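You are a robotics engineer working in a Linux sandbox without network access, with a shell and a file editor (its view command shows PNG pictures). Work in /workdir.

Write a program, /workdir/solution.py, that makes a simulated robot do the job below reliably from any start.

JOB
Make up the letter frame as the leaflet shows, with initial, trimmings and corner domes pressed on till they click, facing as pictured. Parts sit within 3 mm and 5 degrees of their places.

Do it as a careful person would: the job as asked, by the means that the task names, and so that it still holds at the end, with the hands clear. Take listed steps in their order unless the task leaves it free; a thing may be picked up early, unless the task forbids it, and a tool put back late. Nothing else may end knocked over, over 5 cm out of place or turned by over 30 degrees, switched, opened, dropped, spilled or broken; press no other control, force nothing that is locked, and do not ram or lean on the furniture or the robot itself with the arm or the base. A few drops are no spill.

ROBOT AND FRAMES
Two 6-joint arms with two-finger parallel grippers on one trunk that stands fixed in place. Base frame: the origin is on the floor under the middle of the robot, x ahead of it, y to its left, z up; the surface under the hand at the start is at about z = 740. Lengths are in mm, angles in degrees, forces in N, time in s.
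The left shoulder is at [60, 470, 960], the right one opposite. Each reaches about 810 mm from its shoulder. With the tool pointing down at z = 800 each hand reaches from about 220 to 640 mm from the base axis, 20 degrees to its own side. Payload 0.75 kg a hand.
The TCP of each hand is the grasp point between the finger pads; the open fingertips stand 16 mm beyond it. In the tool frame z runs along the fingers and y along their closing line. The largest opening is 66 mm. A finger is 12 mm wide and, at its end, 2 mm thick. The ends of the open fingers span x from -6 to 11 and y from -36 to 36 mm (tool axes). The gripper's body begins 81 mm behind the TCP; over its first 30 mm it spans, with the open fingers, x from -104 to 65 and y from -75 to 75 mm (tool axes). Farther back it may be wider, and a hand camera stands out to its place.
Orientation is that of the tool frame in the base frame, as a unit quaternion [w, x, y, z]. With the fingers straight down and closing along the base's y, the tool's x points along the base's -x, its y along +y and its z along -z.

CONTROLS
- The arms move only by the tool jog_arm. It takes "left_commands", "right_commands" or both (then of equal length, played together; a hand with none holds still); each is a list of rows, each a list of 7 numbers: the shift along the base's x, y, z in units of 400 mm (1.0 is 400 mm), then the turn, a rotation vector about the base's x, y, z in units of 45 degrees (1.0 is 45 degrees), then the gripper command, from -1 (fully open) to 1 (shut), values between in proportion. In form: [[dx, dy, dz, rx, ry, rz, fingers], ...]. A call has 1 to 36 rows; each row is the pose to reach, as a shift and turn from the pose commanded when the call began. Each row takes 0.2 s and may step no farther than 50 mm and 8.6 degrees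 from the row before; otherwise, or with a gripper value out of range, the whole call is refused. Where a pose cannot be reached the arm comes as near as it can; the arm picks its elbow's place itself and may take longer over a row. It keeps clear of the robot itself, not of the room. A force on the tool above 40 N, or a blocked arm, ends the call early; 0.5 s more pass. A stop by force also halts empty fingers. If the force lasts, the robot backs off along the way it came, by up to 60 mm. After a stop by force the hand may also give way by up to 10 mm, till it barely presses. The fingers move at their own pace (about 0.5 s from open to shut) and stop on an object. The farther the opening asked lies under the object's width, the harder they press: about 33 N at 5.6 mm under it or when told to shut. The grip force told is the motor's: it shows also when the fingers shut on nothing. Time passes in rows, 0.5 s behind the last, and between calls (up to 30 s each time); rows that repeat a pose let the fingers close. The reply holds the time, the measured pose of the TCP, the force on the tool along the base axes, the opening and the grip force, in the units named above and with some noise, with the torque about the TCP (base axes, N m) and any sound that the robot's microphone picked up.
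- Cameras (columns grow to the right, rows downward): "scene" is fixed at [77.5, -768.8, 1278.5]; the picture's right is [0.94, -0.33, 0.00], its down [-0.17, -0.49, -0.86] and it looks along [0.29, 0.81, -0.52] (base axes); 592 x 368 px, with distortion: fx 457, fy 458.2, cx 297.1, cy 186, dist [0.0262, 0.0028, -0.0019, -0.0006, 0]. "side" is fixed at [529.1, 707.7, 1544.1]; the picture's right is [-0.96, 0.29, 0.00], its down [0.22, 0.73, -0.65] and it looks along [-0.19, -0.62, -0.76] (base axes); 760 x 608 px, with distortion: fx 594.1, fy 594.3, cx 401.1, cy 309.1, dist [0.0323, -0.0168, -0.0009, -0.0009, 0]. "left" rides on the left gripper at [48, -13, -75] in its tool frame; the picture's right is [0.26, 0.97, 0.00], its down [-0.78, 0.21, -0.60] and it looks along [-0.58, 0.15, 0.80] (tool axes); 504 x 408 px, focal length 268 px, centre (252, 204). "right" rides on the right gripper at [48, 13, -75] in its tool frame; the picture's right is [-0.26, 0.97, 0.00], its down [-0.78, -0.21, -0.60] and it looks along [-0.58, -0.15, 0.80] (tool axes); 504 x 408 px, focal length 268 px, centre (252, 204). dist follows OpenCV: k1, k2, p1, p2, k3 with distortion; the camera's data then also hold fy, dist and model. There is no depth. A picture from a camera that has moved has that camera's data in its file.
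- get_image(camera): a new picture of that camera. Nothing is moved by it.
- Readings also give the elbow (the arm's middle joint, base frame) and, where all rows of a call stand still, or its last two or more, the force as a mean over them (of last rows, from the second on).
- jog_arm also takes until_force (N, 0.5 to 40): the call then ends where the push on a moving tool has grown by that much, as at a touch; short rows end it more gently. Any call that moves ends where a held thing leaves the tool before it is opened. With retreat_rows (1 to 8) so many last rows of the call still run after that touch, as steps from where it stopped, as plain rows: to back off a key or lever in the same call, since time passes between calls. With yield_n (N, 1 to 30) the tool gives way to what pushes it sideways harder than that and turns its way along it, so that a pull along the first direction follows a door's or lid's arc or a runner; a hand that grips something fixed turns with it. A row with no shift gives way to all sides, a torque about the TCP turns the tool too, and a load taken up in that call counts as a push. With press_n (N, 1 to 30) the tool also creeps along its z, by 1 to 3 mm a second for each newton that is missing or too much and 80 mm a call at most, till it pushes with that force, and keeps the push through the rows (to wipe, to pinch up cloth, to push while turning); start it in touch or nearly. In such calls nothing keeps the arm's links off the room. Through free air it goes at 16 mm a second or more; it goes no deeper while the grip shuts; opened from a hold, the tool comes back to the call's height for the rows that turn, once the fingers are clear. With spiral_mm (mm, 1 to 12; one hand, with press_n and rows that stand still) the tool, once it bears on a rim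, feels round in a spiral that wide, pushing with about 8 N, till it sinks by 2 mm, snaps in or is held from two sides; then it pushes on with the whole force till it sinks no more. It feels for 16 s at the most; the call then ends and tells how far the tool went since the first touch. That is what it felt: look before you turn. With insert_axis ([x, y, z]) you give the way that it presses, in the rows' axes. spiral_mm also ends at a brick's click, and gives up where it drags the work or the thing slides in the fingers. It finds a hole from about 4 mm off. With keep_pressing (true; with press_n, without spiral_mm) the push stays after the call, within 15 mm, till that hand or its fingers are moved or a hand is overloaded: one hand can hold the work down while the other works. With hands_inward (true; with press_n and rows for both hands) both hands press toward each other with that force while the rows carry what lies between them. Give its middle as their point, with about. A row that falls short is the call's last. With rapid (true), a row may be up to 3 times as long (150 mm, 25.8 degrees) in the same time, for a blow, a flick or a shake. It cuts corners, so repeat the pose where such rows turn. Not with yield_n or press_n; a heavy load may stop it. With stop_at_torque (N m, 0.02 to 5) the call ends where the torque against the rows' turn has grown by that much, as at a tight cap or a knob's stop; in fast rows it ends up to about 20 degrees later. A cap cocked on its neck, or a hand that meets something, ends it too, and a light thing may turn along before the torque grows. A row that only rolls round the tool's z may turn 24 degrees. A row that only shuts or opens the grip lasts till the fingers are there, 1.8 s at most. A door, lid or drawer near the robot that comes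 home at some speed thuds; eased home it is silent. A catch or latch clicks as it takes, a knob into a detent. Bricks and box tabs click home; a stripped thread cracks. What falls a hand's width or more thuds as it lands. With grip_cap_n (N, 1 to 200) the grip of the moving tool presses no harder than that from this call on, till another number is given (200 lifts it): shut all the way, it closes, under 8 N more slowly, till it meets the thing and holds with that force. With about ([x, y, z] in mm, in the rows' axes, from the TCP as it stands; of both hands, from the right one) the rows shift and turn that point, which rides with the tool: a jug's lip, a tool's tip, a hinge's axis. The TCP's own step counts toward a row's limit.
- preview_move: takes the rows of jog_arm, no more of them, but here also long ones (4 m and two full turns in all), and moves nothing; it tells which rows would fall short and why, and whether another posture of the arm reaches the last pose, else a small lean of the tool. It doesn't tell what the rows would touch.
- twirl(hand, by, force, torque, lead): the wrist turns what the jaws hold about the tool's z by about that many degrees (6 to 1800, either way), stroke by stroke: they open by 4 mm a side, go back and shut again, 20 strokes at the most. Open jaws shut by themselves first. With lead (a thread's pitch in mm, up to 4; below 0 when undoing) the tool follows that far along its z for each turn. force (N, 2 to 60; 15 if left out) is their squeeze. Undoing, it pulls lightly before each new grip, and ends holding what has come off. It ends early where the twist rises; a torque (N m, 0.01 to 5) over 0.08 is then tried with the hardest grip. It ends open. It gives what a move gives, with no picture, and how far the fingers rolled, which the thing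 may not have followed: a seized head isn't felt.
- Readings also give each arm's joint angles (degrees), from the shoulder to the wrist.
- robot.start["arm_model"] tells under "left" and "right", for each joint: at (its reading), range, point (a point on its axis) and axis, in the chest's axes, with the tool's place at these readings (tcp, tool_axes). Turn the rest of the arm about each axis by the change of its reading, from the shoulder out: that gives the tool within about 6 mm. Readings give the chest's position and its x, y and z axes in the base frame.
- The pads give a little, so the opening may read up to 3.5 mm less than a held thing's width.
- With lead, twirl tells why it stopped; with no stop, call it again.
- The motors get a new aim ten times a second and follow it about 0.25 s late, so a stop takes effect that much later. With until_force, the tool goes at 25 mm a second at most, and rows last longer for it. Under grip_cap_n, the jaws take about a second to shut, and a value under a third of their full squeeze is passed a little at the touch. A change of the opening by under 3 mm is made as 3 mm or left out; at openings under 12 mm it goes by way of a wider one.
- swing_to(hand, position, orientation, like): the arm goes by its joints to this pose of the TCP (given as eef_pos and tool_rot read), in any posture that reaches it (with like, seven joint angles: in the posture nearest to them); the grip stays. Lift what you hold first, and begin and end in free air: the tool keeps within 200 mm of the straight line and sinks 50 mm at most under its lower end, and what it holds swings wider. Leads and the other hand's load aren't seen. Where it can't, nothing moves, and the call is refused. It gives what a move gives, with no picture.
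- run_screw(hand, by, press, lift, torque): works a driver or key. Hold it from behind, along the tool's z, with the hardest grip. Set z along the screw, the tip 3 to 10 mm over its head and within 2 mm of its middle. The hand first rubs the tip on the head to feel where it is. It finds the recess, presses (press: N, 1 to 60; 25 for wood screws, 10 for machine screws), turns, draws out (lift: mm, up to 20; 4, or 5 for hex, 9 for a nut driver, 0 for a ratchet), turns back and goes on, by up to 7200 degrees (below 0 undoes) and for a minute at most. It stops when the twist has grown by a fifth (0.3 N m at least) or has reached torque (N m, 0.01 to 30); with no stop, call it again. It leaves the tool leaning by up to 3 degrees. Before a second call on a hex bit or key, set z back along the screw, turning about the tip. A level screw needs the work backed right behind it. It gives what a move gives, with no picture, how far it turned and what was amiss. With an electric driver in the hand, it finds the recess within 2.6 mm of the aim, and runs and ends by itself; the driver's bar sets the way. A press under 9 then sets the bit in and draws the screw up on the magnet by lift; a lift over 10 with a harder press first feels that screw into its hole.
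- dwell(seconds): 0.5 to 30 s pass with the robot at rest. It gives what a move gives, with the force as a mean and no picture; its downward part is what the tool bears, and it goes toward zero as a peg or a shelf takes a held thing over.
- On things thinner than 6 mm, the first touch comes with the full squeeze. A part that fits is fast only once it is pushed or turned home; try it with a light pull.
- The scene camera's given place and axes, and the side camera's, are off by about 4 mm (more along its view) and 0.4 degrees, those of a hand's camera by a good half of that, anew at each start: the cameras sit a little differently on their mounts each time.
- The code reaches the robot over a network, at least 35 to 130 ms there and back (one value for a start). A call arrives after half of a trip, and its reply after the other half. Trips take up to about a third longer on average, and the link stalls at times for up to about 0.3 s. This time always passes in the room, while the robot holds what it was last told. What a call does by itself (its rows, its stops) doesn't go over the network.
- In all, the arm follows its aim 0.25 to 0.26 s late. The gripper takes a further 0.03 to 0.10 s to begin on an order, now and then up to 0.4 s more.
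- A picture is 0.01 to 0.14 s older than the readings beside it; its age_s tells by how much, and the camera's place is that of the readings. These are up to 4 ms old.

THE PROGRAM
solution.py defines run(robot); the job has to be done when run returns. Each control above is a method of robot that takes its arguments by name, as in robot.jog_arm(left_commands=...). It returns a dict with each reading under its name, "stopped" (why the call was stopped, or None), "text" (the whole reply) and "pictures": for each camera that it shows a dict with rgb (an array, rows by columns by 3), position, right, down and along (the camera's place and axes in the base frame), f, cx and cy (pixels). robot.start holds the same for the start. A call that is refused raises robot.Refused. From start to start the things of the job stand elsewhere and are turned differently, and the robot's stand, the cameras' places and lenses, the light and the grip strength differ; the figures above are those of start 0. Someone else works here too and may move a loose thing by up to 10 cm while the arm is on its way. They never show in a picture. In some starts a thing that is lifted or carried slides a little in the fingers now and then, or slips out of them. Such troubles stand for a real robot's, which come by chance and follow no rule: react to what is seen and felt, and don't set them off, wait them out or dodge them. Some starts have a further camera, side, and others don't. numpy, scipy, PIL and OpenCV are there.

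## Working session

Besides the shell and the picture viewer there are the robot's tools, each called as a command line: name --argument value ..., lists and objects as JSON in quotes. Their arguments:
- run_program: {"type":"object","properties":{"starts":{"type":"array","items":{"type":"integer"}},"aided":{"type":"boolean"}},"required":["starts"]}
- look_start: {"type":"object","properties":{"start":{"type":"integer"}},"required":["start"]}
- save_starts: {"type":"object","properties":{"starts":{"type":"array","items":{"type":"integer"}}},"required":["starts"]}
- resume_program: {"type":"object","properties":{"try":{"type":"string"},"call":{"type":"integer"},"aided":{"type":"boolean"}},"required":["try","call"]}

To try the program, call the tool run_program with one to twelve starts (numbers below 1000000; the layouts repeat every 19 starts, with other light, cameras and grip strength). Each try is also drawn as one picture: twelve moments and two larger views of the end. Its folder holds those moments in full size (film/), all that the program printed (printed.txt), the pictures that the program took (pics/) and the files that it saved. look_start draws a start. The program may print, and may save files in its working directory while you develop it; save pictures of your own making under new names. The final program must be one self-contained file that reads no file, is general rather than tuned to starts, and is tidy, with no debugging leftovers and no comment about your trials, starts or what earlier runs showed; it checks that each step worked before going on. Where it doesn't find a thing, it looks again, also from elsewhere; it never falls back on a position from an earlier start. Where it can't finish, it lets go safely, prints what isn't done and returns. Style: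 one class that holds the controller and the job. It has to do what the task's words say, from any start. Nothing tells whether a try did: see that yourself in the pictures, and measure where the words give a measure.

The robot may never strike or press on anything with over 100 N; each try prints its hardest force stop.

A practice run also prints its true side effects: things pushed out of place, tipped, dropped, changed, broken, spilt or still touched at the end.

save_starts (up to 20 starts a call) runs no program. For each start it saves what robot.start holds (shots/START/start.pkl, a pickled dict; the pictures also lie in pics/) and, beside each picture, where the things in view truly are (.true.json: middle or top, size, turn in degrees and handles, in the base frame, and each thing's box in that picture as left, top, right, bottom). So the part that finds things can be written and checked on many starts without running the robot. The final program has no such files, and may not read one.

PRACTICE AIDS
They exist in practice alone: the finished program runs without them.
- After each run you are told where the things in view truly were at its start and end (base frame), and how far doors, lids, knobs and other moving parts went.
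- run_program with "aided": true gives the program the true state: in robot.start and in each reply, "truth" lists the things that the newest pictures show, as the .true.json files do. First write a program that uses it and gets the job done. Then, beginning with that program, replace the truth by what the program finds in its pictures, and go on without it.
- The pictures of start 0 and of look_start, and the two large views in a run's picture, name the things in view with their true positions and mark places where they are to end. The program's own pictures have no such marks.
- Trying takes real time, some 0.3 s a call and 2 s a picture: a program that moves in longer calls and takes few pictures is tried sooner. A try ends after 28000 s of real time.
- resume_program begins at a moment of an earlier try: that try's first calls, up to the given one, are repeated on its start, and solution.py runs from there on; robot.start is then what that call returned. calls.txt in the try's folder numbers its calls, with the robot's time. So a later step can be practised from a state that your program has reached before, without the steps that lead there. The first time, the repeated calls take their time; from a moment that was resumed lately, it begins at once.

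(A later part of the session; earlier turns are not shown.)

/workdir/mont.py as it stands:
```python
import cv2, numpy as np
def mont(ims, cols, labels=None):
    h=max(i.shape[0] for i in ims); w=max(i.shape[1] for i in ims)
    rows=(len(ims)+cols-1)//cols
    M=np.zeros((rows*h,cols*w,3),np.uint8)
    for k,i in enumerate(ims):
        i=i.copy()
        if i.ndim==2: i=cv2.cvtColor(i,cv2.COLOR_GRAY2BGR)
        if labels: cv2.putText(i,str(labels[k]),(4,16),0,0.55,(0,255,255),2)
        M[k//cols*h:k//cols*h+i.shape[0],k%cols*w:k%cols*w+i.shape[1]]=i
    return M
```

```bash
cd /workdir; cat src/e_job.py
```

```text
    # ------------------------------------------------------------ finding the parts

    def look_at(self, points, distance, hands=HANDS, headings=range(0, 360, 15)):
        """A picture of some points, from as steeply above and with as little strain as can be."""
        heading, tilt = np.array(list(product(headings, range(-15, 50, 10)))).T
        middle, choices = points.mean(0), []
        for hand in hands:
            centre = spot_of(CAMERA_MOUNT[hand], distance * np.array([0, -.366, .93]))
            poses = shift(*middle) @ turn(2, heading) @ turn(1, 180 - tilt) @ shift(*-centre)
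            lowest = moved(poses, hand_points(hand, FULL_OPENING))
            poses = shift(z=np.maximum((self.floor_for_travel(lowest) - lowest[..., 2]).max(1), 0)) @ poses
            cameras = Record(**{**vars(self.open_view[hand]), 'pose': poses @ CAMERA_MOUNT[hand]})
            shown = sample(cv2.erode(cameras.clear, np.ones((21, 21))), project(cameras, points)).mean(1)
            beyond = self.past_leaflet(moved(poses, hand_points(hand, FULL_OPENING))).max(1)
            costs = (strain(backward(hand, poses)) + 15 * (1 - shown) + ((tilt + 10) / 25) ** 2
                     + np.maximum(beyond, 0) / 3 + (hand != self.active))
            choices.append((costs.min(), hand, poses[costs.argmin()]))
        _, hand, pose = min(choices, key=lambda choice: choice[0])
        self.travel(hand, pose, FULL_OPENING)
        return self.look(hand)

    def level_at(self, x, y):
        """Height of the board, the tray's floor or the table at a spot."""
        for pose, half in ((self.board, np.array(BOARD_SIZE) / 2), (self.tray, TRAY.corners.max(0)[:2])):
            if (abs(spot_of(inverse(pose), (x, y, 0))[:2]) < half).all():
                return pose[2, 3]
        return TABLE_TOP

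    def plausible(self, chart, kind):
        """Weights for where a kind may lie: left of the next kit, and small parts mostly in the tray."""
        x, y = np.moveaxis(chart.grid, -1, 0)
        weights = np.float32(y > self.right_limit)
        if kind.size < 60:
            weights *= .6 * (x < self.board[0, 3] + 120)
            paint(weights, chart.corner, chart.pitch, TRAY.shape, self.tray, 1)
        return weights

    def survey(self):
        """Looks the whole table over and finds every part that is not yet in its place."""
        wanted = [part for part in self.parts if not part.done]
        for attempt in range(3):
            views = []
            for u, v in ((-350, -140), (-350, 50), (-110, -130), (110, -130), (300, -130), (300, 40), (0, 0)):
                spot = spot_of(self.board, (u, v - 30 * attempt, 0))
                headings = np.arange(-20, 21, 10) - np.sign(spot[1]) * 25 * attempt
                views.append(self.look_at(moved(shift(*spot), circle(20, 0)), 320 - 30 * attempt, headings=headings))
            chart = mosaic(views, MAP_CORNER, tuple(MAP_SIZE // 2), 2.)
            _, x, y, yaw = best_match(chart, TRAY)
            self.tray = flat(x, y, TRAY_FLOOR, yaw)
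            self.right_limit = moved(self.tray, TRAY_RIM.solids[0])[:, 1].min() - 10
            if self.share_out(chart, wanted):
                break

    def share_out(self, chart, wanted):
        """Gives each wanted part its best patch, the clearest first; tells whether all have one."""
        for part in self.parts:
            if part.done:
                strike_out(chart, part.kind.shape, part.pose)
        queue = [(np.inf, part) for part in wanted]
        while queue:
            _, part = queue.pop(0)
            score, x, y, yaw = best_match(chart, part.kind, self.plausible(chart, part.kind))
            evidence = score * np.sqrt(part.kind.size)
            if queue and evidence < queue[0][0]:
                queue = [(min(bound, evidence) if other.kind is part.kind else bound, other) for bound, other in queue]
                queue = sorted([(evidence, part)] + queue, key=lambda entry: -entry[0])
            elif score > .13:
                part.pose = flat(x, y, self.level_at(x, y), yaw)
                strike_out(chart, part.kind.shape, part.pose)
            else:
                part.pose = None
        return all(part.pose is not None for part in wanted)

    def inspect(self, part):
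        """Looks closely where a part is thought to lie; tells whether it was found and measured."""
        kind = part.kind
        for _ in range(3):
            if part.pose is None:
                break
            expected = part.pose[:2, 3]
            view = self.look_at(moved(part.pose, kind.corners), 130 + .6 * kind.size)
            reach = 110 + kind.size / 2
            chart = mosaic([view], expected - reach, (int(reach / .75),) * 2, 1.5)
            for other in self.parts:
                if other is not part and other.pose is not None:
                    strike_out(chart, other.kind.shape, other.pose)
            nearness = 1 - .3 * np.minimum(norm(chart.grid - expected, axis=-1) / 60, 1)
            match, x, y, yaw = best_match(chart, kind, self.plausible(chart, kind) * nearness)
            pose, score = measure(view, kind, flat(x, y, self.level_at(x, y), yaw))
            self.trace('inspect', kind.name, match, score, pose[:3, 3], yaw_of(pose), pose[:2, 3] - expected)
            if match < .1:
                break
            part.pose = pose
            if norm(pose[:2, 3] - expected) < 20:
                return score > .5
        return False

    # ------------------------------------------------------------ choosing grips

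    def fittings(self):
        """The pegs and pins of the board, and the parts that are in their places, in board axes."""
        pegs = [peg_shape(u, v, 11 if z > 5 else 7) for u, v, z in PEGS]
        pins = [peg_shape(u, v, 19, 2.5) for u, v in PINS]
        placed = [part for part in self.parts if part.done]
        return joined(pegs + pins + [part.kind.shape for part in placed],
                      [np.eye(4)] * len(pegs + pins) + [inverse(self.board) @ part.pose for part in placed])

    def relief(self, part):
        """Height charts of all but one part, widened a little and widened by a safe margin."""
        x, y = np.mgrid[:MAP_SIZE[0], :MAP_SIZE[1]] + MAP_CORNER[:, None, None]
        leaflet = max(self.board[0, 3] + 122, moved(part.pose, part.kind.corners)[:, 0].max() + 25)
        chart = np.float32(TABLE_TOP + np.maximum.reduce([(x - leaflet) / .47, 95 * (x < 177),
                                                          85 * (y < self.right_limit - 10), 0 * x]))
        things = [(TRAY_RIM, self.tray), (TRAY.shape, self.tray), (HOLDERS, self.board), (BOARD, self.board),
                  (RISER, self.riser), (self.fittings(), self.board)]
        things += [(other.kind.shape, other.pose) for other in self.parts if other is not part and not other.done]
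        for shape, pose in things:
            if pose is not None:
                paint(chart, MAP_CORNER, 1, shape, pose)
        return [cv2.dilate(chart, cv2.getStructuringElement(cv2.MORPH_ELLIPSE, (size, size))) for size in (3, 11)]

    def grips_for(self, part):
        """Tool poses in a part's axes, with their widths and what each costs in itself."""
        kind = part.kind
        u, v, width, heading, tilt, toll = np.array(
            [(*spot, width, heading, tilt, toll) for spot, width, headings, tilts, toll in kind.grips
             for heading, tilt in product(headings, tilts)]).T
        clearance = max(kind.clearance, self.level_at(*part.pose[:2, 3]) - part.pose[2, 3] + .7)
        return Record(poses=shift(u, v, clearance + tip_drop(tilt)) @ pointing(heading, tilt), widths=width,
                      costs=toll + (tilt / np.where(tilt > 0, 30, 20)) ** 2 + (np.hypot(u, v) / 45) ** 2)

    def grip_costs(self, hand, grips, pose, relief, margin):
        """What each grip costs at a pose of the part, by the arm's strain and by what is in the way."""
        tools = pose @ grips.poses
        costs = np.maximum(strain(backward(hand, tools)), strain(backward(hand, shift(z=35) @ tools)))
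        for width in set(grips.widths[costs < 100]):
            chosen = (costs < 100) & (grips.widths == width)
            points = hand_points(hand, min(width + margin, FULL_OPENING))
            world = moved(tools[chosen], points)
            heights = world[..., 2] - 5 * (points[:, 2] < -30)
            hard, soft = ((sample(chart, world[..., 1::-1] - MAP_CORNER[::-1]) - heights).max(1) for chart in relief)
            costs[chosen] += 100 * (hard > 1.5) + np.clip(soft - 1.5, 0, 2)
        return costs

    def best_move(self, grips, taking, setting):
        """The cheapest hand and grip, given their costs at both ends of a move."""
        costs = np.array([taking[hand] + setting[hand] + grips.costs for hand in HANDS])
        side, number = np.unravel_index(costs.argmin(), costs.shape)
        return Record(cost=costs.min(), hand=HANDS[side], grip=grips.poses[number], width=grips.widths[number])

    def resting_places(self, part, relief):
        """Poses in which a part may be put down for a new grip: where it lies, or between the arms."""
        kind, spots = part.kind, [part.pose[:3, 3]]
        grid = moved(self.board, level_loop(list(product(range(-195, 196, 15), range(-200, 1, 10))), 0))
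        grid[:, 2] = TABLE_TOP
        footprint = np.vstack([kind.corners * share for share in np.linspace(0, 1.1, 12)])
        footprint = np.unique(np.round(footprint[:, :2] / 4), axis=0) * 4
        yaws = yaw_of(self.board) + np.arange(0, kind.period or 1, 15 if kind.size > 50 else 30)
        taken = []
        for spot in spots + sorted(grid, key=lambda spot: np.hypot(spot[0] - 60, abs(spot[1]) + 470)):
            if len(taken) < 6 and all(norm(spot - other) > 28 for other in taken):
                poses = flat(*spot, yaws)
                under = sample(relief[1], moved(poses, level_loop(footprint, 0))[..., 1::-1] - MAP_CORNER[::-1])
                free = under.max(1) < spot[2] + .5
                if free.any():
                    taken.append(spot)
                    yield from poses[free]

    def plan(self, part, place):
        """The next move: to the part's place if one grip serves for both ends, or else to a resting place."""
        kind, relief, grips = part.kind, self.relief(part), self.grips_for(part)

        def costs_at(pose, margin):
            return {hand: self.grip_costs(hand, grips, pose, relief, margin) for hand in HANDS}

        turns = range(0, 360, kind.period or 30)
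        ends = [(turn(2, yaw), lean) for yaw in turns for lean in kind.leans]
        endings = [costs_at(self.board @ place @ turned @ shift(z=1.5 + abs(lean) / 5) @ turn(0, lean), 6)
                   for turned, lean in ends]

        def last_move(taking):
            moves = [self.best_move(grips, taking, setting) for setting in endings]
            for move, (turned, lean) in zip(moves, ends):
                move.cost += (lean / 4) ** 2
                move.place, move.lean, move.rest = place @ turned, lean, None
            return min(moves, key=lambda move: move.cost)

        taking = costs_at(part.pose, 14)
        best, toll = last_move(taking), 4 + 4 * part.regrips
        for rest in self.resting_places(part, relief) if best.cost > toll + 1 else []:
            there = costs_at(rest, 14)
            move = self.best_move(grips, taking, there)
            move.cost, move.rest = move.cost + toll + last_move(there).cost, rest
            best = min(best, move, key=lambda move: move.cost)
        return best

    # ------------------------------------------------------------ handling

    def pick_up(self, part, move):
        """Grips a part and measures it in the fingers; tells whether the hand has it."""
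        hand, kind = move.hand, part.kind
        opening, turning = min(move.width + 14, FULL_OPENING), 3 if kind.period else .01
        self.travel(hand, shift(z=33) @ part.pose @ move.grip, opening)
        view = self.look(hand)
        pose, score = locate(view, kind, part.pose, [3, 3, .3, .3, .3, turning])
        self.trace('above', hand, score, (pose - part.pose)[:3, 3], wrapped(yaw_of(pose) - yaw_of(part.pose)))
        if score < .45 or norm((pose - part.pose)[:2, 3]) > 8:
            return False
        pose = flat(*pose[:2, 3], part.pose[2, 3], yaw_of(pose))
        rise = self.feel_level(hand, pose @ move.grip, self.level_at(*pose[:2, 3]), opening)
        if abs(rise) > 5.5:
            self.rise(hand, 35)
            return False
        pose = locate(view, kind, shift(z=rise) @ pose, [2, 2, .05, .05, .05, turning])[0]
        self.glide(hand, pose @ move.grip, 4)
        self.settle(hand, PINCH, spot_of(pose @ move.grip, PINCH), .6)
        self.set_fingers(hand, 0, grip_cap_n=kind.squeeze)
        view = self.look(hand)
        tool, width = self.tool(hand), self.now[f'{hand}_gripper_width']
        centred = tool @ shift(y=-(inverse(tool) @ pose @ move.grip)[1, 3]) @ inverse(tool) @ pose
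        gripped, score = locate(view, kind, centred, [1.5, 1.5, .4, .1, .1, turning])
        self.trace('shut', rise, width, score, (inverse(tool) @ (gripped - centred))[:3, 3], wrapped(yaw_of(gripped) - yaw_of(pose)))
        if abs(width - move.width) > 4 or score < .3:
            self.let_go(hand, opening)
            return False
        self.held = Record(hand=hand, part=part, pose=inverse(tool) @ gripped, width=width)
        self.held.seen = self.seen_in_fingers(view)[0]
        self.rise(hand, 12, 4)
        return True

    def feel_level(self, hand, tool, level, opening):
        """Touches the support with the open fingertips; gives how much higher it is than was thought."""
        tips = np.vstack([finger_points(opening, side)[:6] for side in (1, -1)])
        lowest = moved(tool, tips)[:, 2]
        tip = tips[lowest < lowest.min() + .3].mean(0)
        self.lower_onto(hand, shift(z=level - lowest.min()) @ tool, tip)
        return self.bear_down(hand, tip, [(4, np.inf)], level - 7) + TOUCH_GIVE - level

    def seen_in_fingers(self, view):
        """The held part's pose in the tool, allowing for its sliding and turning between the pads."""
        tool = self.tool(self.held.hand)
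        pose, score = locate(view, self.held.part.kind, tool @ self.held.pose, [2, .2, 1, .3, 3, .3], tool @ shift(*PINCH))
        return inverse(tool) @ pose, score

    def let_go(self, hand, opening):
        self.held = None
        self.play(hand, [self.aim[hand]] * 4, opening)
        self.rise(hand, 35, 7)

    def put_down(self, pose):
        hand, part, in_tool = self.held.hand, self.held.part, self.held.pose
        tool, point = pose @ inverse(in_tool), in_tool[:3, 3]
        self.travel(hand, shift(z=30) @ tool)
        self.lower_onto(hand, shift(z=1) @ tool, point)
        self.bear_down(hand, point, [(3, np.inf)], pose[2, 3] - 6)
        part.pose, part.regrips = pose, part.regrips + 1
        self.let_go(hand, self.held.width + 10)

    def find_place(self, view, place):
        """Where a place truly lies for this posture of the arm, by the pegs and parts around it."""
        fittings, goal = self.fittings(), self.board @ place
        board, score = fit_outline(view, fittings, self.board, [1.5, 1.5, 1, .25, .25, .3], goal, (3, 2, 1.3, .9, .7))
        board = board if score > .4 else self.board
        for solid in fittings.solids[:len(PEGS) + len(PINS)]:
            if norm(solid[:, :2].mean(0) - place[:2, 3]) < 1:
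                peg = shape_of([np.c_[solid[:, :2], np.maximum(solid[:, 2], place[2, 3])]])
                closer, found = fit_outline(view, peg, board, [.7, .7, .01, .01, .01, .01], goal, (1.5, 1, .7))
                self.trace('peg', found, (closer @ place - board @ place)[:2, 3])
                board = closer if found > .5 else board
        self.trace('scene', score, (board @ place - goal)[:3, 3], rotation_between(goal, board @ place))
        return board @ place

    def aim_held(self, move):
        """Hovers by the place and measures it and the held part; gives the place, or None if the part has slid."""
        held, hand = self.held, self.held.hand
        tool = self.board @ move.place @ turn(0, move.lean) @ inverse(held.pose)
        self.travel(hand, shift(z=38) @ tool)
        view = self.look(hand)
        seen, score = self.seen_in_fingers(view)
        slide = apart(view, held.part.kind.shape, self.tool(hand) @ held.seen, self.tool(hand) @ seen)
        self.trace('hover', score, 'px', slide, (seen - held.seen)[:3, 3], rotation_between(held.seen, seen), self.now[f'{hand}_gripper_width'])
        if score < .3 or slide > 3.5:
            return None
        hidden = silhouette(view, held.part.kind.shape, self.tool(hand) @ held.pose)
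        view.clear[cv2.dilate(hidden, np.ones((9, 9))) > 0] = 0
        return self.find_place(view, move.place)

    def set_on_pegs(self, move):
        """Lowers the held part on to its pegs, feeling round if it misses; gives its pose once it is on."""
        hand, kind = self.held.hand, self.held.part.kind
        for along, across in SEARCH:
            goal = self.aim_held(move)
            if goal is None:
                break
            in_tool = self.held.pose
            tool = goal @ shift(z=kind.peg) @ turn(0, move.lean) @ inverse(in_tool)
            sideways = tool[:2, 1] / norm(tool[:2, 1])
            tool = shift(*across * sideways + along * sideways[::-1] * [1, -1]) @ tool
            self.lower_onto(hand, shift(z=-.5) @ tool, in_tool[:3, 3])
            entered = goal[2, 3] + kind.peg - 3
            forces = [(4, np.inf), (8, np.inf), (11, np.inf)] + [(14, entered), (17, entered)] * kind.clicks
            height = self.bear_down(hand, in_tool[:3, 3], forces, goal[2, 3] + (-2 if kind.clicks else 2))
            self.trace('set', along, across, height - goal[2, 3], self.clicks)
            if height < entered:
                return goal
            self.rise(hand, 12, 4)
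        return None

    def press_home(self, part, forces):
        """Presses on a part's crown with the shut fingertips; gives how much too high it then stands."""
        crown = spot_of(part.pose, part.kind.crown)
        heading, tilt = np.array(list(product(ALL_ROUND, range(0, 61, 5)))).T
        tips = finger_points(0, 1)[[0, 4]].mean(0)
        corner = np.where(tilt[:, None] > 3, finger_points(0, 1)[0], tips)
        grips = Record(poses=turn(2, heading) @ turn(1, 180 - tilt) @ shift(*-corner.T), widths=0 * tilt,
                       costs=(tilt / 25) ** 2)
        relief = self.relief(part)
        costs = {hand: self.grip_costs(hand, grips, shift(*crown), relief, 0) + 2 * (hand != self.active) for hand in HANDS}
        move = self.best_move(grips, costs, dict.fromkeys(HANDS, 0))
        hand, tool, point = move.hand, shift(*crown) @ move.grip, inverse(move.grip)[:3, 3]
        self.travel(hand, shift(z=30) @ tool, 20)
        view = self.look(hand)
        pose, score = locate(view, part.kind, part.pose, [2, 2, .3, .3, .3, 3])
        self.set_fingers(hand, 0, grip_cap_n=200)
        self.lower_onto(hand, shift(*(pose - part.pose)[:3, 3] * (score > .5)) @ shift(z=2) @ tool, point)
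        height = self.bear_down(hand, point, [(force, np.inf) for force in forces], crown[2] - 4)
        self.rise(hand, 30)
        self.trace('pressed', hand, score, (pose - part.pose)[:3, 3], height - crown[2], self.clicks)
        return height - crown[2]

    def install(self, part, move):
        """Sets the held part in its place and presses it home; tells whether that worked."""
        hand, kind, clicks = self.held.hand, part.kind, self.clicks
        goal = self.set_on_pegs(move)
        if goal is None:
            self.put_down(part.pose)
            return False
        self.let_go(hand, self.held.width + 6)
        part.pose = goal
        view = self.look(hand)
        pose, score = locate(view, kind, goal, [2, 2, .1, .1, .1, 5 if kind.period else .01])
        self.trace('placed', score, (inverse(goal) @ pose)[:3, 3], wrapped(yaw_of(pose) - yaw_of(goal)))
        if kind.clicks and self.clicks == clicks:
            self.press_home(part, range(6, 37, 5))
        part.done = self.clicks > clicks or not kind.clicks
        if part.done:
            part.pose = self.board @ move.place
        return part.done

    def fit_part(self, name, place):
        """Does one step of the leaflet, trying again where something goes wrong."""
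        for _ in range(self.TRIES):
            left = [part for part in self.parts if part.kind.name == name and not part.done]
            part = min(left, key=lambda part: np.inf if part.pose is None
                       else norm((part.pose - self.board @ place)[:2, 3]))
            try:
                if not self.inspect(part):
                    self.survey()
                    continue
                if part.pose[2, 3] == RISER_TOP:
                    self.riser = part.pose
                move = self.plan(part, place)
                self.trace('plan', move.hand, move.cost, 'tilt', 180 - slope_of(move.grip), 'lean', getattr(move, 'lean', 0),
                           'rest', None if move.rest is None else (move.rest[:3, 3], yaw_of(move.rest)))
                if move.cost > 100:
                    raise RuntimeError(f'no grip brings the {name} to its place')
                if not self.pick_up(part, move):
                    continue
                if move.rest is not None:
                    self.put_down(move.rest)
                elif self.install(part, move):
                    return
            except InterruptedError as stop:
                print(stop)
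                self.let_go(self.active, self.now[f'{self.active}_gripper_width'] + 10)
        raise RuntimeError(f'the {name} would not go on')

    def trace(self, *values):
        pass

    def do_job(self):
        self.parts = [Record(kind=KINDS[name], pose=None, done=False, regrips=0) for name, *_ in STEPS]
        try:
            self.prepare()
            self.survey()
            for name, *place in STEPS:
                self.fit_part(name, flat(*place))
        except (RuntimeError, InterruptedError, self.robot.Refused) as trouble:
            print('Stopped:', trouble)
        if self.active:
            self.park(self.active)
        missing = [part.kind.name for part in self.parts if not part.done]
        print('Not done: ' + ', '.join(missing) if missing else 'The frame is made up.')
```

```bash
cd /workdir; cat src/dev.py src/e12.py src/z_run.py; cat tr.py; cat dv.py; python3 tr.py 020_start38
```

```text
# ---- development wrapper
import pickle, time, traceback
np.set_printoptions(precision=2,suppress=True,linewidth=220)
class Tap:
    def __init__(s,robot): s.r=robot; s.start=robot.start; s.Refused=robot.Refused; s.n=0; s.last=None
    def __getattr__(s,k):
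        def f(**kw):
            s.n+=1; r=getattr(s.r,k)(**kw); s.last=r
            if k!='get_image':
                for ln in r['text'].split('\n'):
                    if not ln.startswith(('left','right','chest','time_s','stops so','stopped in')): OUT.append(f'   >> {s.n} {ln[:200]}')
            return r
        return f
OUT=[]
def fmt(v):
    if isinstance(v,(float,np.floating)): return f'{v:.2f}'
    if isinstance(v,(tuple,list)): return '('+' '.join(map(fmt,v))+')'
    if isinstance(v,np.ndarray): return '['+' '.join(f'{x:.1f}' for x in v.ravel())+']'
    return str(v)
class Dev(FrameMaker):
    TRIES=5
    def __init__(s,robot): s.log=[]; s.tag=''; s.truth=None; s.pushes=None; super().__init__(Tap(robot))
    def trace(s,*v): OUT.append(f'{s.robot.n} '+' '.join(map(fmt,v)))
    def look(s,hand):
        import sys
        v=super().look(hand); r=s.robot.last; s.truth=r.get('truth'); v.n=s.robot.n; f=sys._getframe(1); tag=f.f_code.co_name
        if tag=='look_at': tag=f.f_back.f_code.co_name
        s.log.append(dict(n=s.robot.n,tag=tag,name=s.tag,hand=hand,q=s.readings(hand),now={k:v for k,v in s.now.items() if k.startswith(hand)},err=s.errors[hand].copy(),board=s.board.copy(),w=s.now[hand+'_gripper_width'],truth=s.truth,green=s.green[hand],focal=v.focal,
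                          held=s.held and (s.held.part.kind.name,s.held.pose.copy()),parts=[(p.kind.name,None if p.pose is None else p.pose.copy(),p.done) for p in s.parts],tray=s.tray,riser=s.riser))
        return v
    def play(s,hand,path,opening=None,**k):
        try: super().play(hand,path,opening,**k)
        finally:
            if s.pushes is not None: s.pushes.append((*(spot_of(s.tool(hand),s.pp)-s.p0),s.now[hand+'_ft_force'][2]))
    def bear_down(s,hand,point,forces,floor):
        s.pp=point; s.p0=spot_of(s.tool(hand),point); s.pushes=[]
        try: return super().bear_down(hand,point,forces,floor)
        finally: s.trace('   push',' '.join(f'{p[2]:.1f}/{p[3]:.0f}' for p in s.pushes),'side',np.array(s.pushes[-1][:2])); s.pushes=None
    def fit_part(s,name,place): s.tag=name; s.trace('=====',name,place[:2,3],'cpu',round(time.process_time())); s.fit2(name,place)
    def fit2(s,name,place):
        try: super().fit_part(name,place)
        except RuntimeError as e:
            s.trace('FAILED',e); print('FAILED',e); s.fails=getattr(s,'fails',0)+1
            if s.fails>2: raise
    def share_out(s,chart,wanted):
        r=super().share_out(chart,wanted); s.trace('survey',r,[(p.kind.name[:7],None if p.pose is None else np.r_[p.pose[:2,3],yaw_of(p.pose)].round()) for p in wanted]); return r
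    def prepare(s):
        super().prepare()
        for h in HANDS:
            M=[project(Record(pose=camera_pose(h,x.joints,s.errors[h]),**vars(x)),moved(s.board,PEGS)[x.numbers])-x.pixels for x in s.sightings if x.hand==h]
            s.trace(h,len(M),'rms',float(np.sqrt((np.vstack(M)**2).mean())),s.errors[h][:12],s.errors[h][24:])
        s.trace('board',s.board[:3,3],yaw_of(s.board))
    def save(s):
        open('trace.txt','w').write('\n'.join(OUT)+'\n')
        pickle.dump(dict(log=s.log,errors=s.errors,board=s.board,sight=s.sightings,start=s.robot.start.get('truth')),open('log.pkl','wb'))
def run(robot):
    b=Dev(robot)
    try: b.do_job()
    except Exception: traceback.print_exc()
    finally: b.save(); print('calls',b.robot.n,'pictures',len(b.log),'cpu',round(time.process_time()))


def run(robot):
    FrameMaker(robot).do_job()
import sys,re
# compact trace: one line per pick
L=open(f'runs/{sys.argv[1]}/trace.txt').read().split('\n'); lo,hi=(int(sys.argv[2]),int(sys.argv[3])) if len(sys.argv)>2 else (0,10**9); o=''; n=0
for l in L:
    m=re.match(r'\s*(>> )?(\d+) +(.*)',l)
    if not m: continue
    n=int(m[2]); t=m[3]
    if not lo<=n<=hi: continue
    t=re.sub(r'(?<![\d])-0\.0\b','0',t); t=re.sub(r'\b0\.(\d)',r'.\1',t); t=t.replace('heard: ','*').replace(' rest None','').replace(' lean 0','').replace('.00','')
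    if t.startswith('====='): o+=f'\n{n} '+t[4:]
    elif t.startswith('inspect'): o+=f'\n  {n} '+re.sub(r'inspect [a-z ]+','I ',t)
    elif t.startswith('survey'): o+=f'\n  {n} '+t[:12]
    elif t.startswith('push'):
        if '-v' in sys.argv or len(t.split())>8: o+=' | '+t[5:].replace(' side','')
    elif t.startswith(('hover','placed','FAILED')): o+=f'\n      {n} '+t
    else: o+=' | '+t
print(o)
from lib import *
import pickle,sys,glob,time,os
from mont import mont
np.set_printoptions(precision=2,suppress=True,linewidth=220)
def load(r):
    D=pickle.load(open(f'runs/{r}/log.pkl','rb')); D['run']=r
    F=sorted([f for f in glob.glob(f'runs/{r}/pics/*.png') if f.endswith(('left.png','right.png')) and '/000_' not in f],key=lambda f:int(os.path.basename(f).split('_')[0]))
    if len(F)!=len(D['log']): print('pictures',len(F),'log',len(D['log']))
    for f,l in zip(F,D['log']): l['file']=f
    return D
def picture(D,l):
    return dict(rgb=cv2.imread(l['file'])[...,::-1],f=267.5,cx=252.,cy=204.)
def view(D,l):
    e=l.get('err',D['errors'][l['hand']]); h=l['hand']
    v=make_view(picture(D,l),camera_pose(h,l['q'],e),camera_mount(h,e),l['w']); v.tool=v.pose@inverse(camera_mount(h,e)); v.green=l.get('green',D.get('green',{}).get(h)); return v
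def draw(v,shape,pose,size=130,zoom=3,at=None,label=None):
    c=project(v,moved(pose,np.array([[0,0,6.]])))[0] if at is None else at
    M=np.array([[-zoom,0,size*zoom/2+zoom*c[0]],[0,-zoom,size*zoom/2+zoom*c[1]]]); im=np.uint8(cv2.warpAffine(255*(v.image[...,::-1]/255)**.8,M,(int(size*zoom),)*2,flags=cv2.INTER_CUBIC).clip(0,255))
    p,n=contour(v,shape,pose)
    for q in project(v,moved(pose,p))@M[:,:2].T+M[:,2]: cv2.circle(im,tuple(np.int32(q*8)),6,(255,0,255) if zoom<0 else (0,0,255),-1,cv2.LINE_AA,3)
    if label: cv2.putText(im,label,(3,14),0,.45,(0,255,255),1)
    return im
DATA=['013_start104','014_start107','014_start106','014_start100','014_start116']

def greens(D):
    D['green']={}; P=moved(D['board'],level_loop(list(product(range(-90,91,15),range(-70,71,14))),0))
    for h in HANDS:
        C=[]
        for l in D['log']:
            if l['tag']=='cal' and l['hand']==h:
                v=view(D,l); px=project(v,P); C.append(sample(v.image,px)[sample(v.clear,px)>0])
        D['green'][h]=np.median(np.vstack(C),0)

def recal(D):
    b=FrameMaker.__new__(FrameMaker); b.errors=dict(D['errors']); b.board=D['board']; b.sightings=list(D['sight']); b.fingertips={}
    for _ in range(2):
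        for h in HANDS:
            V=[view(D,l) for l in D['log'] if l['hand']==h and l['tag'] in('cal','calibrate') and l['w']>65]
            b.fingertips[h]=Record(pixels=fingertips_in(V,camera_mount(h,b.errors[h])),focal=267.5,centre=V[0].centre)
        b.adjust_calibration()
    D['old']=D['errors']; D['errors']=b.errors; D['board']=b.board
    for l in D['log']: l['old']=l.pop('err',None)
    return b
 | left 12 rms .28 [-.5 .5 -.4 .2 .5 .2 .0 -.6 .4 1.2 -.4 0] [-1.4 -1.0 1.4 .0 .0 .0] | right 12 rms .22 [.2 .2 0 -1.6 .9 -.6 .0 -1.0 1.0 -.5 -.5 .0] [-2.2 .6 3.5 -.3 .2 .0] | board [436.6 68.5 747.9] -90.07
  139 survey True 
139 = card [.0 18.0] cpu 34
  143 I .80 .87 [263.9 156.4 750.0] -3.90 [-.1 -1.6] | plan left .04 tilt  | above left .94 [.1 .4 -.1] -.03 | shut .76 57.70 .92 [-.3 .0 .1] .06
  177 I .08 [314.3 172.8 750.0] -119.67 [50.3 16.3]
  199 survey True 
  204 I .39 .73 [450.9 64.3 747.9] -87.10 [-3.1 .3] | plan left .03 tilt 5 | above left .45 [1.3 .5 .3] -.15
  211 I .44 .71 [451.1 64.2 747.9] -87.09 [.2 0] | plan left .03 tilt 5 | above left .45 [1.2 .4 .4] -.14 | shut .12 56.20 .38 [0 .6 .0] -.33
      237 hover .42 px .57 [0 -.1 .1] [0 -.6 .0] 56.20 | scene .62 [.1 0 .1] [-.1 0 0] | set 0 0 1.20 0
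      249 placed .80 [-.5 0 -.3] -.44
249 = initial [.0 18.0] cpu 46
  252 I .60 .70 [281.3 -50.0 740.0] -108.15 [1.3 0] | plan left .08 tilt  | above left .66 [-.1 0 -.5] -.11 | shut .22 25.40 .60 [-1.1 .4 .8] -1.25
      275 hover .71 px 1.33 [.1 .1 .7] [.6 2.0 .1] 25 | scene .70 [-.3 .1 .1] [-.2 .1 -.1] | *snap | -2.2/3 -2.4/5 -4.7/3 -6.9/6 -7.1/10 -7.4/12 -8.2/12 -8.1/2 [-.2 -.1] | set 0 0 -1.91 1
      290 placed .59 [.1 -.3 0] .27
290 = yellow bead [-30.0 -47.0] cpu 47
  295 I .28 .93 [342.1 -286.2 744.0] -56.77 [.1 -.2] | plan right 1.12 tilt 30 | above right -1.30 [-5.9 1.2 .0] 20
  303 I .38 .94 [416.9 -352.8 744.0] -61.68 [74.7 -66.6]
  306 I .17 .95 [417.1 -352.7 744.0] -61.90 [.2 .1] | plan right 4 tilt  rest ([236.5 -6.2 740.0] -90.07) | above right .94 [.1 -.2 .0]  | shut 1.15 17.20 .91 [-.5 -.2 0] -1
  343 I .08 .92 [236.3 -5.2 740.0] -89.53 [-.2 1.0]
  368 survey True 
  371 I .09 .94 [236.8 -5.1 740.0] -89.98 [.8 .9]
  395 survey True 
  398 I .09 .92 [236.5 -5.0 740.0] -89.21 [.5 1.0]
  421 survey True 
      421 FAILED the yellow bead would not go on
421 = white bead [.0 -47.0] cpu 70
  424 I .71 .93 [416.4 -178.1 744.0] -157.24 [.4 -.1] | plan right .58 tilt 20 | above right .94 [.2 .1 .0] -1 | shut 1.45 17.20 .93 [-1.0 -.1 .4] 
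      448 hover .95 px .02 [.0 0 .0] [.3 0 .9] 17.20 | peg .81 [.1 -.1] | scene .65 [-.7 .9 .2] [-.2 .1 .1] | -3.8/4 -3.9/7 -4.3/14 -4.6/14 -4.7/15 -4.7/16 -3.2/2 [1.2 .3] | set 0 0 .55 1
      470 placed .94 [-.8 1.2 .0] -1 | *snap | -2.2/5 -2.3/8 -2.7/13 -3.7/18 -2.1/2 [.7 .4] | pressed right .94 [1.5 1.0 0] -.12 2
484 = blue bead [30.0 -47.0] cpu 72
  487 I .39 .94 [289.8 -221.7 744.0] -65.96 [-.2 .3] | plan right .49 tilt 20 | above right .92 [-.8 1.3 .0] -1 | shut 1.75 17.20 .89 [0 .2 .0] -2
      506 hover .89 px .57 [.2 .1 -.1] [-.3 0 -.9] 17.20 | peg .76 [-.3 .1] | scene .67 [-.1 .7 .3] [-.1 .1 -.2] | -1.1/5 -1.2/6 -5.4/6 -5.5/9 -7.2/13 -7.1/13 -8.2/14 -8.2/13 -8.9/13 -9.0/15 -8.5/5 [-.1 1.0] | set 0 0 -1.79 2
      529 placed .93 [-.8 .2 .0] -1 | *snap | -.8/7 -.9/8 -1.0/12 -1.2/16 -1.5/18 -2.2/24 -1.9/4 [.2 .1] | pressed right .94 [1.3 1.0 0] -.18 3
545 = large rose [67.0 43.0] cpu 74
  549 I .55 .87 [408.9 -235.9 744.0] -97.04 [.9 .1] | plan right 1.20 tilt 25 | above right .75 [.2 .6 .4] -.16 | shut 1.56 27.30 .50 [-.9 .0 1.1] .56
      580 hover .49 px 3.28 [1.7 .4 -4.4] [-.1 3.1 .1] 26.90 | peg .81 [-.1 .1] | scene .74 [.4 .7 .6] [-.4 .3 0] | *snap | -1.6/4 -1.8/4 -2.3/6 -3.7/11 -3.6/1 [-.2 .2] | set 0 0 -.37 4
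      596 placed .70 [.3 .1 0] 13.82
596 = small rose [50.0 8.0] cpu 75
  599 I .66 .86 [356.4 -170.9 744.0] -67.07 [.4 -.9] | plan right .66 tilt 15 | above right .80 [.1 .8 .2] .07 | shut 1.57 21.10 .65 [-.3 .0 .4] 
      629 hover .67 px 5.39 [5.4 1.5 -7.6] [.3 4.8 -.1] 21.10
  649 I .67 .88 [356.8 -171.1 744.0] -66.96 [.5 -.2] | plan right .65 tilt 15 | above right .79 [-.1 1.0 .1] .21 | shut 1.28 21.10 .63 [.4 .1 -.4] .61
      673 hover .65 px 4.88 [4.9 .5 -6.4] [-.1 4.6 .2] 21.10
  685 I .65 .87 [358.4 -170.2 744.0] -68.15 [1.5 .9] | plan right .66 tilt 15 | above right .82 [.2 .6 .1] -.12 | shut 1.58 21.10 .73 [-.7 0 .1] -.13
      709 hover .68 px 4.36 [4.3 1.0 -5.9] [-.1 6.0 .1] 21.10
  724 I .63 .85 [357.9 -170.3 744.0] -68.44 [-.5 -.1] | plan right .67 tilt 15 | above right .80 [.3 .6 .1] -.15 | shut 1.38 21.10 .70 [-.4 -.1 .1] 1.31
      744 hover .70 px .33 [.0 .1 -.2] [-.1 -2.0 .1] 21.10 | peg .81 [.0 .0] | scene .60 [.4 .6 .6] [-.2 .4 .0] | *snap | -.8/6 -1.1/6 -4.2/3 -5.3/8 -5.4/9 -6.5/13 -6.4/2 [-.2 .4] | set 0 0 -.36 5
      764 placed .81 [.7 -.5 0] -1.29
764 = medium rose [74.0 -19.0] cpu 79
  767 I .42 .88 [335.2 -343.3 744.0] -87.15 [1.2 .7] | plan right .48 tilt 10 | above right .87 [-.2 -.2 -.2] .30 | shut 1.37 23.40 .85 [-.7 .1 1.1] -.30
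      792 hover .84 px .25 [-.3 0 .4] [0 -.3 -.1] 23.40 | peg  [.0 .0] | scene .56 [.1 -.1 .1] [.4 .1 .5] | *snap | -1.3/1 -2.4/2 -3.2/2 -4.2/3 -4.5/6 -5.5/8 -5.4/2 [-.2 -.4] | set 0 0 -.31 6
      810 placed .83 [.6 -.4 -.1] -.44
810 = small rose [-52.0 -4.0] cpu 79
  813 I .49 .89 [454.6 -358.2 744.0] 42.80 [.6 -.2] | plan right 4 tilt  rest ([266.5 -6.3 740.0] -60.07) | above right .86 [.1 .4 .0] .16 | shut 1.25 21.10 .73 [-.2 -.4 -.3] -1.08
  848 I .33 .84 [266.5 -5.6 740.0] -59.18 [0 .7] | plan left  tilt  | above left .76 [-.3 .6 -.2] -.35 | shut .25 21.10 .73 [-.5 -.7 .0] -2.94
      880 hover .71 px .89 [-2.6 .9 3.2] [-.2 -5.6 0] 21.10 | peg .76 [0 .1] | scene .72 [0 -.3 0] [.0 .0 .0] | *snap | -.4/5 -1.0/8 -1.4/8 -5.6/7 -6.7/14 -6.7/7 [-.7 -.7] | set 0 0 -.08 7
      905 placed .82 [-.8 -.3 0] 2.56
905 = large rose [-67.0 -43.0] cpu 81
  909 I .56 .88 [282.6 -278.8 744.0] -27.02 [.6 -.8] | plan right 2.36 tilt 35 | above right .70 [-.5 1.0 .5] .34 | shut 2.37 27.30 .49 [-.8 -.1 1.5] .64
      932 hover .66 px 1.25 [-.4 -.2 1.3] [.0 .2 .0] 27.30 | peg .70 [.0 -.2] | scene .70 [-.6 .7 .5] [0 .3 -.1] | *snap | -3.3/3 -4.9/5 -5.1/7 -6.2/10 -6.2/4 [-.3 .2] | set 0 0 -.64 8
      947 placed .72 [.1 .7 -.1] .01
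947 = butterfly [-62.0 40.0] cpu 82
  950 I .43 .70 [461.7 -300.3 744.0] -132.06 [-.3 1.7] | plan right 4 tilt  rest ([296.5 -6.3 740.0] -90.07) | above right .69 [.0 .2 -.3]  | shut .92 25.40 .62 [-.7 -.3 .5] -2.19
  982 I .12 .71 [296.8 -7.1 740.0] -89.52 [.2 -.8] | plan left  tilt  | above left .60 [-.3 .7 -.1] -.22 | shut .25 25 .58 [0 .1 -.1] 2.48
      1009 hover .61 px .31 [.2 -.1 0] [.1 .5 .1] 25 | peg .63 [.2 .0] | scene .70 [.4 .6 .2] [-.1 -.1 -.1] | *snap | -1.8/4 -4.9/3 -6.3/6 -7.4/9 -7.3/5 [-.8 .6] | set 0 0 -.25 9
      1022 placed .67 [-.1 .2 0] -.37
1022 = leaf sprig [59.0 -50.0] cpu 85
  1026 I .54 .79 [476.3 -184.9 744.0] -47.16 [2.3 3.1] | plan right 6.50 tilt 15 rest ([286.5 -6.3 740.0] -45.07) | above right .81 [-.3 -.4 .3] .14 | shut 1.14 14 .78 [-.9 -.1 -.3] .48
  1056 I .32 .84 [286.3 -5.9 740.0] -45.32 [-.2 .4] | plan left 2.25 tilt 15 | above left .78 [-.2 .6 .4] -.29 | shut .73 14 .58 [-1.3 .0 .3] .07
      1087 hover .92 px .47 [-.3 0 .2] [.0 -.5 .0] 14 | peg .76 [.1 .0] | scene .57 [.4 .6 .3] [.2 .1 -.1] | *snap | -.3/8 -.9/9 -5.2/8 -5.4/11 -7.0/14 -6.9/3 [-.3 .3] | set 0 0 -.54 10
      1104 placed .64 [.5 -.1 .0] -3.85
1104 = long moulding [.0 79.0] cpu 86
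  1108 I .77 .74 [424.0 236.4 740.0] 1.08 [2.0 .4] | plan left .66 tilt 10 | above left .66 [-.1 .7 -.7] -.02 | shut .38 21.10 .69 [.3 .3 1.9] -.12
      1135 hover .82 px .15 [1.3 .0 .3] [0 -.2 .0] 21.10 | scene .68 [.3 -.3 -.3] [.0 -.1 -.1] | -3.7/3 -10.7/2 -17.3/2 -21.9/7 -21.9/2 [-1.6 -.8] | set 0 0 -2.12 10
      1157 placed .70 [-1.0 -.3 -.1] -.01
1157 = long moulding [.0 -79.0] cpu 88
  1160 I .81 .75 [324.8 379.1 740.0] 168.09 [.8 -.9] | plan left .09 tilt 5 | above left .70 [.8 .2 -.8] .04 | shut .63 21.10 .63 [-3.1 .2 1.6] .07
      1184 hover .48 px .33 [-1.7 0 -.4] [.0 -.6 .1] 21.10 | scene .63 [-.1 .6 .1] [.2 .0 .4] | -1.6/2 -1.8/13 -1.9/13 -2.0/13 -2.0/-0 [.0 .4] | set 0 0 16.05 10
      1204 hover .47 px .60 [-1.1 .1 -.1] [0 .3 .1] 21.10 | scene .59 [.1 .2 .4] [.1 -.2 .6] | -2.9/1 -5.9/4 -9.4/2 -13.8/4 -16.8/6 -16.9/11 -22.0/6 -23.5/2 [-2.0 2.0] | set 2.20 0 .22 10
      1221 placed .61 [.5 -1.0 -.2] -.73
1221 = short moulding [-104.0 .0] cpu 90
  1224 I .76 .74 [293.4 306.8 740.0] 7.10 [1.4 .8] | plan left .11 tilt 5 | above left .62 [.8 .8 -.7] .06 | shut 1.29 21.10 .57 [2.5 .1 2.4] -.15
      1250 hover .70 px .60 [-2.1 -.1 -.9] [.0 -1.0 .1] 21.10 | scene .69 [-.6 .5 -.4] [0 -.1 .1] | set 0 0 12.23 10
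      1262 hover .66 px .79 [-.1 -.1 -.6] [.0 -1.3 .0] 21.10 | scene .68 [-.5 .7 -.5] [.2 0 .0] | -1.5/5 -1.5/9 -1.6/14 -1.6/15 -1.5/2 [-.3 .1] | set 2.20 0 12.25 10
      1276 hover .66 px .97 [.2 -.2 -.7] [.1 -1.2 -.1] 21.10 | scene .68 [-.2 .5 -.5] [.2 0 0] | -.1/3 -1.5/5 -1.4/9 -1.8/14 -5.1/0 [-2.2 .4] | set -2.20 0 10.08 10
      1288 hover .66 px 1.17 [-2.6 -.2 -.9] [.1 -1.4 -.1] 21.10 | scene .67 [-.4 .5 -.7] [.3 .0 .1] | set 0 2.20 12.28 10
      1311 hover .66 px 1.25 [-.1 -.2 -.8] [.1 -1.6 -.1] 21.10 | scene .67 [-.3 .4 -.4] [.3 0 .1] | -1.7/5 -1.7/9 -1.8/16 -1.9/18 -1.7/6 [-.3 .2] | set 0 -2.20 11.91 10
      1324 hover .66 px 1.31 [-2.4 -.2 -1.1] [.1 -1.4 -.2] 21.10 | scene .68 [-.2 .3 -.4] [.3 -.1 .0] | set 4 0 11.87 10
      1336 hover .67 px 1.36 [-.2 -.2 -1.0] [.1 -1.4 -.2] 21.10 | scene .67 [0 .0 -.6] [.3 -.1 .1] | -1.5/3 -1.9/6 -2.2/7 -7.0/3 -11.6/4 -11.8/1 [.5 .4] | set -4 0 .85 10
      1360 placed .65 [-.9 1.0 -.1] -.02
1360 = short moulding [104.0 .0] cpu 94
  1363 I .82 .75 [454.9 453.8 740.0] 171.80 [.9 -.2] | plan left 3.29 tilt 20 lean -4 | above left .63 [.2 .9 -.7] -.03 | shut .61 21.10 .63 [-1.8 .1 1.5] -.04
      1385 hover .62 px .33 [-.9 .2 -.1] [.0 .3 -.1] 21.10 | scene .50 [-.3 .8 2.7] [.2 -.2 .5] | set 0 0 7.72 10
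      1408 placed .32 [3.4 2.6 0] 1.71
1408 = corner dome [-104.0 79.0] cpu 95
  1413 I .34 .74 [297.1 -163.1 744.0] 1.29 [1.1 .9] | plan left 1.72 tilt 30 | above left .82 [-.5 .6 -.3] - | shut .11 15.20 .87 [-1.5 -.1 .5] 
      1440 hover .93 px .51 [.3 -.1 -.6] [-.1 -.8 .1] 15.20 | peg .75 [.6 .5] | scene .54 [1.2 1.7 -.6] [.4 -.5 .1] | -2.1/3 -4.0/4 -4.3/5 -4.9/9 -5.0/11 -5.4/12 -6.4/12 -7.2/12 -7.6/14 -7.4/5 [.3 -.1] | set 0 0 -1.54 10
      1458 placed .71 [0 -1.5 .1]  | *snap | -.2/11 -.2/12 -.4/17 -1.6/20 -1.3/4 [-.3 0] | pressed left .85 [-.5 -.8 .0] -.15 11
1476 = corner dome [104.0 79.0] cpu 97
  1480 I .33 .71 [349.4 -227.9 744.0] 2.81 [1.4 .1] | plan right .48 tilt 20 | above right .86 [-.3 .3 .2]  | shut 1.76 14.80 .81 [.5 -.2 .5] -
      1509 hover .96 px .24 [.3 .2 -.7] [0 .6 .0] 14.80 | peg .24 [-.7 .1] | scene .41 [.1 -1.4 1.3] [.4 .2 .2] | -.1/9 -.7/12 -3.8/13 -4.2/18 -3.9/7 [-.3 -.2] | set 0 0 8.04 11
      1528 hover .91 px 8.03 [-2.1 -.1 -2.4] [.0 -.7 0] 15.20 | -1.6/2 -3.2/2 -3.9/6 -3.8/8 -3.9/3 [.1 .6]
  1556 I .33 .71 [350.6 -226.3 744.0] 2.25 [1.2 1.5] | plan right .48 tilt 20 | above right .90 [-.5 .3 0]  | shut 1.74 14.80 .84 [-.5 0 .8] 
      1581 hover .95 px .51 [.1 .0 -.6] [0 -.7 .0] 14.80 | peg .29 [-.1 1.1] | scene .40 [.0 .0 .0] [.0 .0 .0] | -.1/12 -1.9/14 -2.4/14 -3.2/16 -3.3/16 -3.1/8 [.2 .4] | set 0 0 10.05 11
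      1595 hover .85 px 7.33 [-1.5 -.1 -3.2] [.0 -1.9 0] 14.80 | -1.0/2 -3.2/2 -3.8/5 -3.9/7 -3.8/3 [-1.1 -.6]
  1617 I .32 .73 [349.7 -226.2 744.0] -.86 [-.9 .1] | plan right .48 tilt 20 | above right .86 [-.6 .3 0]  | shut 1.65 14.80 .85 [-.6 -.2 .9] 
      1647 hover .94 px 3.95 [1.2 .2 .9] [0 .8 0] 14.80
  1662 I .34 .76 [351.2 -226.8 744.0] -.10 [1.5 -.6] | plan right .48 tilt 20 | above right .86 [-.2 .4 -.1]  | shut 1.54 15.20 .83 [-.7 -.1 .9] 
      1691 hover .92 px .35 [.1 .1 -.4] [0 -.4 .0] 15.20 | peg .51 [-.3 .3] | scene .38 [-.3 .3 0] [.0 .0 .0] | -.3/12 -1.9/12 -2.6/16 -2.9/16 -3.3/17 -3.2/10 [-.4 .6] | set 0 0 9.83 11
      1706 hover .84 px 7.53 [-1.8 -.1 -1.8] [.0 3.0 0] 15.20
  1721 I .34 .68 [351.1 -226.1 744.0] 3.16 [-.1 .6] | plan right .48 tilt 20 | above right .85 [-.1 .3 .1]  | shut 1.57 14.80 .87 [.3 -.2 .2] 
      1751 hover .96 px .22 [.3 .1 -.6] [0 .8 0] 14.80 | peg .53 [-.6 .1] | scene .38 [-.6 .1 0] [.0 0 0] | -.4/6 -2.3/8 -2.4/10 -4.8/9 -4.9/12 -6.1/14 -6.2/15 -6.5/16 -5.4/2 [.5 .1] | set 0 0 .96 11
      1769 placed .58 [-.3 4.0 .0] - | -.3/8 -.5/11 -.7/17 -1.0/21 -1.1/23 -1.1/26 -1.0/31 .2/2 [-.9 -.4] | pressed right .56 [3.9 .3 .1] 3.45 11
      1788 FAILED the corner dome would not go on
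1788 = corner dome [-104.0 -79.0] cpu 101
  1792 I .05 .18 [526.3 -53.8 740.0] 9.28 [11.4 -18.3]
  1816 survey False
  1840 survey False
  1863 survey False
  1866 I .34 .76 [402.4 -292.6 744.0] 5.36 [.4 -.6] | plan right 2.85 tilt 40 | above right .90 [-.3 .8 .4]  | shut 1.99 15.20 .88 [-.1 .1 .4] 
      1898 hover .93 px 4.81 [1.4 0 1.2] [.0 1.1 0] 14.80
  1914 I .33 .67 [402.9 -290.6 744.0] .55 [.5 1.9] | plan right 2.85 tilt 40 | above right .88 [.2 .4 .2] - | shut 2.10 14.80 .79 [0 .1 .1] 
      1941 hover .92 px .29 [.5 .0 -.7] [.1 2.2 0] 14.80 | peg .49 [-.3 -.6] | scene .58 [-.1 .6 -.1] [-.4 .1 0] | -6.0/2 -6.5/8 -6.8/11 -8.2/12 -8.4/11 -9.1/12 -10.3/14 -10.4/13 -10.6/15 -10.5/5 [-1.0 -.4] | set 0 0 -2.16 11
      1958 placed .82 [-.2 1.4 .1] - | *snap | -.9/8 -1.0/14 -1.1/14 -1.2/17 -1.3/17 -2.2/20 -2.0/4 [-.1 .6] | pressed left .86 [.8 .2 .1] .05 12
1980 = corner dome [104.0 -79.0] cpu 107
  1984 I .33 .75 [275.7 -335.5 744.0] 1.21 [-.3 -1.5] | plan right .15 tilt 5 | above right .81 [.2 .4 -.3]  | shut 1.12 15.20 .80 [.4 .1 .4] 
      2008 hover .79 px .77 [-.2 -.2 .9] [-.1 4.6 .0] 15.20 | peg .69 [.8 -1.1] | scene .51 [0 .1 .0] [.1 -.4 -.4] | *snap | -1.2/3 -1.5/4 -3.5/6 -3.7/8 -4.5/11 -5.2/12 -5.3/12 -5.5/12 -6.5/13 -7.3/14 -7.5/2 [-.2 -.8] | set 0 0 -2.08 13
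      2038 placed .85 [.1 .8 .0] -
```

```bash
cd /workdir; ls runs/020_start38 runs/020_start38/film; cat runs/020_start38/printed.txt; grep -n '>>' runs/020_start38/trace.txt | grep -v snap | head -20; sed -n 1,12p runs/020_start38/calls.txt; tail -2 runs/020_start38/calls.txt; ls -la --time-style=full-iso runs/020_start38/pics | sed -n '4,6p;$p'
```

```text
runs/020_start38:
calls.txt
film
film.png
log.pkl
pics
printed.txt
solution.py
trace.txt

runs/020_start38/film:
00_0s.png
01_63s.png
02_181s.png
03_305s.png
04_486s.png
05_746s.png
06_1143s.png
07_1409s.png
08_1737s.png
09_2142s.png
10_2929s.png
11_3336s.png
the left arm was stopped: stopped in row 32 (left hand): the held thing left the tool; the commanded pose is now the measured one
FAILED the yellow bead would not go on
FAILED the corner dome would not go on
Not done: yellow bead, corner dome
calls 2039 pictures 253 cpu 108
1 1.9 s swing_to
2 3.8 s swing_to
3 3.8 s get_image
4 4.0 s get_image
5 5.1 s dwell
6 5.2 s get_image
7 10.8 s jog_arm
8 11.9 s dwell
9 12.0 s get_image
10 20.6 s jog_arm
11 26.0 s jog_arm
12 27.1 s dwell
2038 3328.4 s get_image
2039 3335.7 s jog_arm
-rw-r--r-- 1 agent agent    195 1970-01-01 00:00:00.000000000 +0000 000_left.json
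-rw-r--r-- 1 agent agent 308162 1970-01-01 00:00:00.000000000 +0000 000_left.png
-rw-r--r-- 1 agent agent    199 1970-01-01 00:00:00.000000000 +0000 000_right.json
-rw-r--r-- 1 agent agent 269055 1970-01-01 00:00:00.000000000 +0000 990_right.png
```

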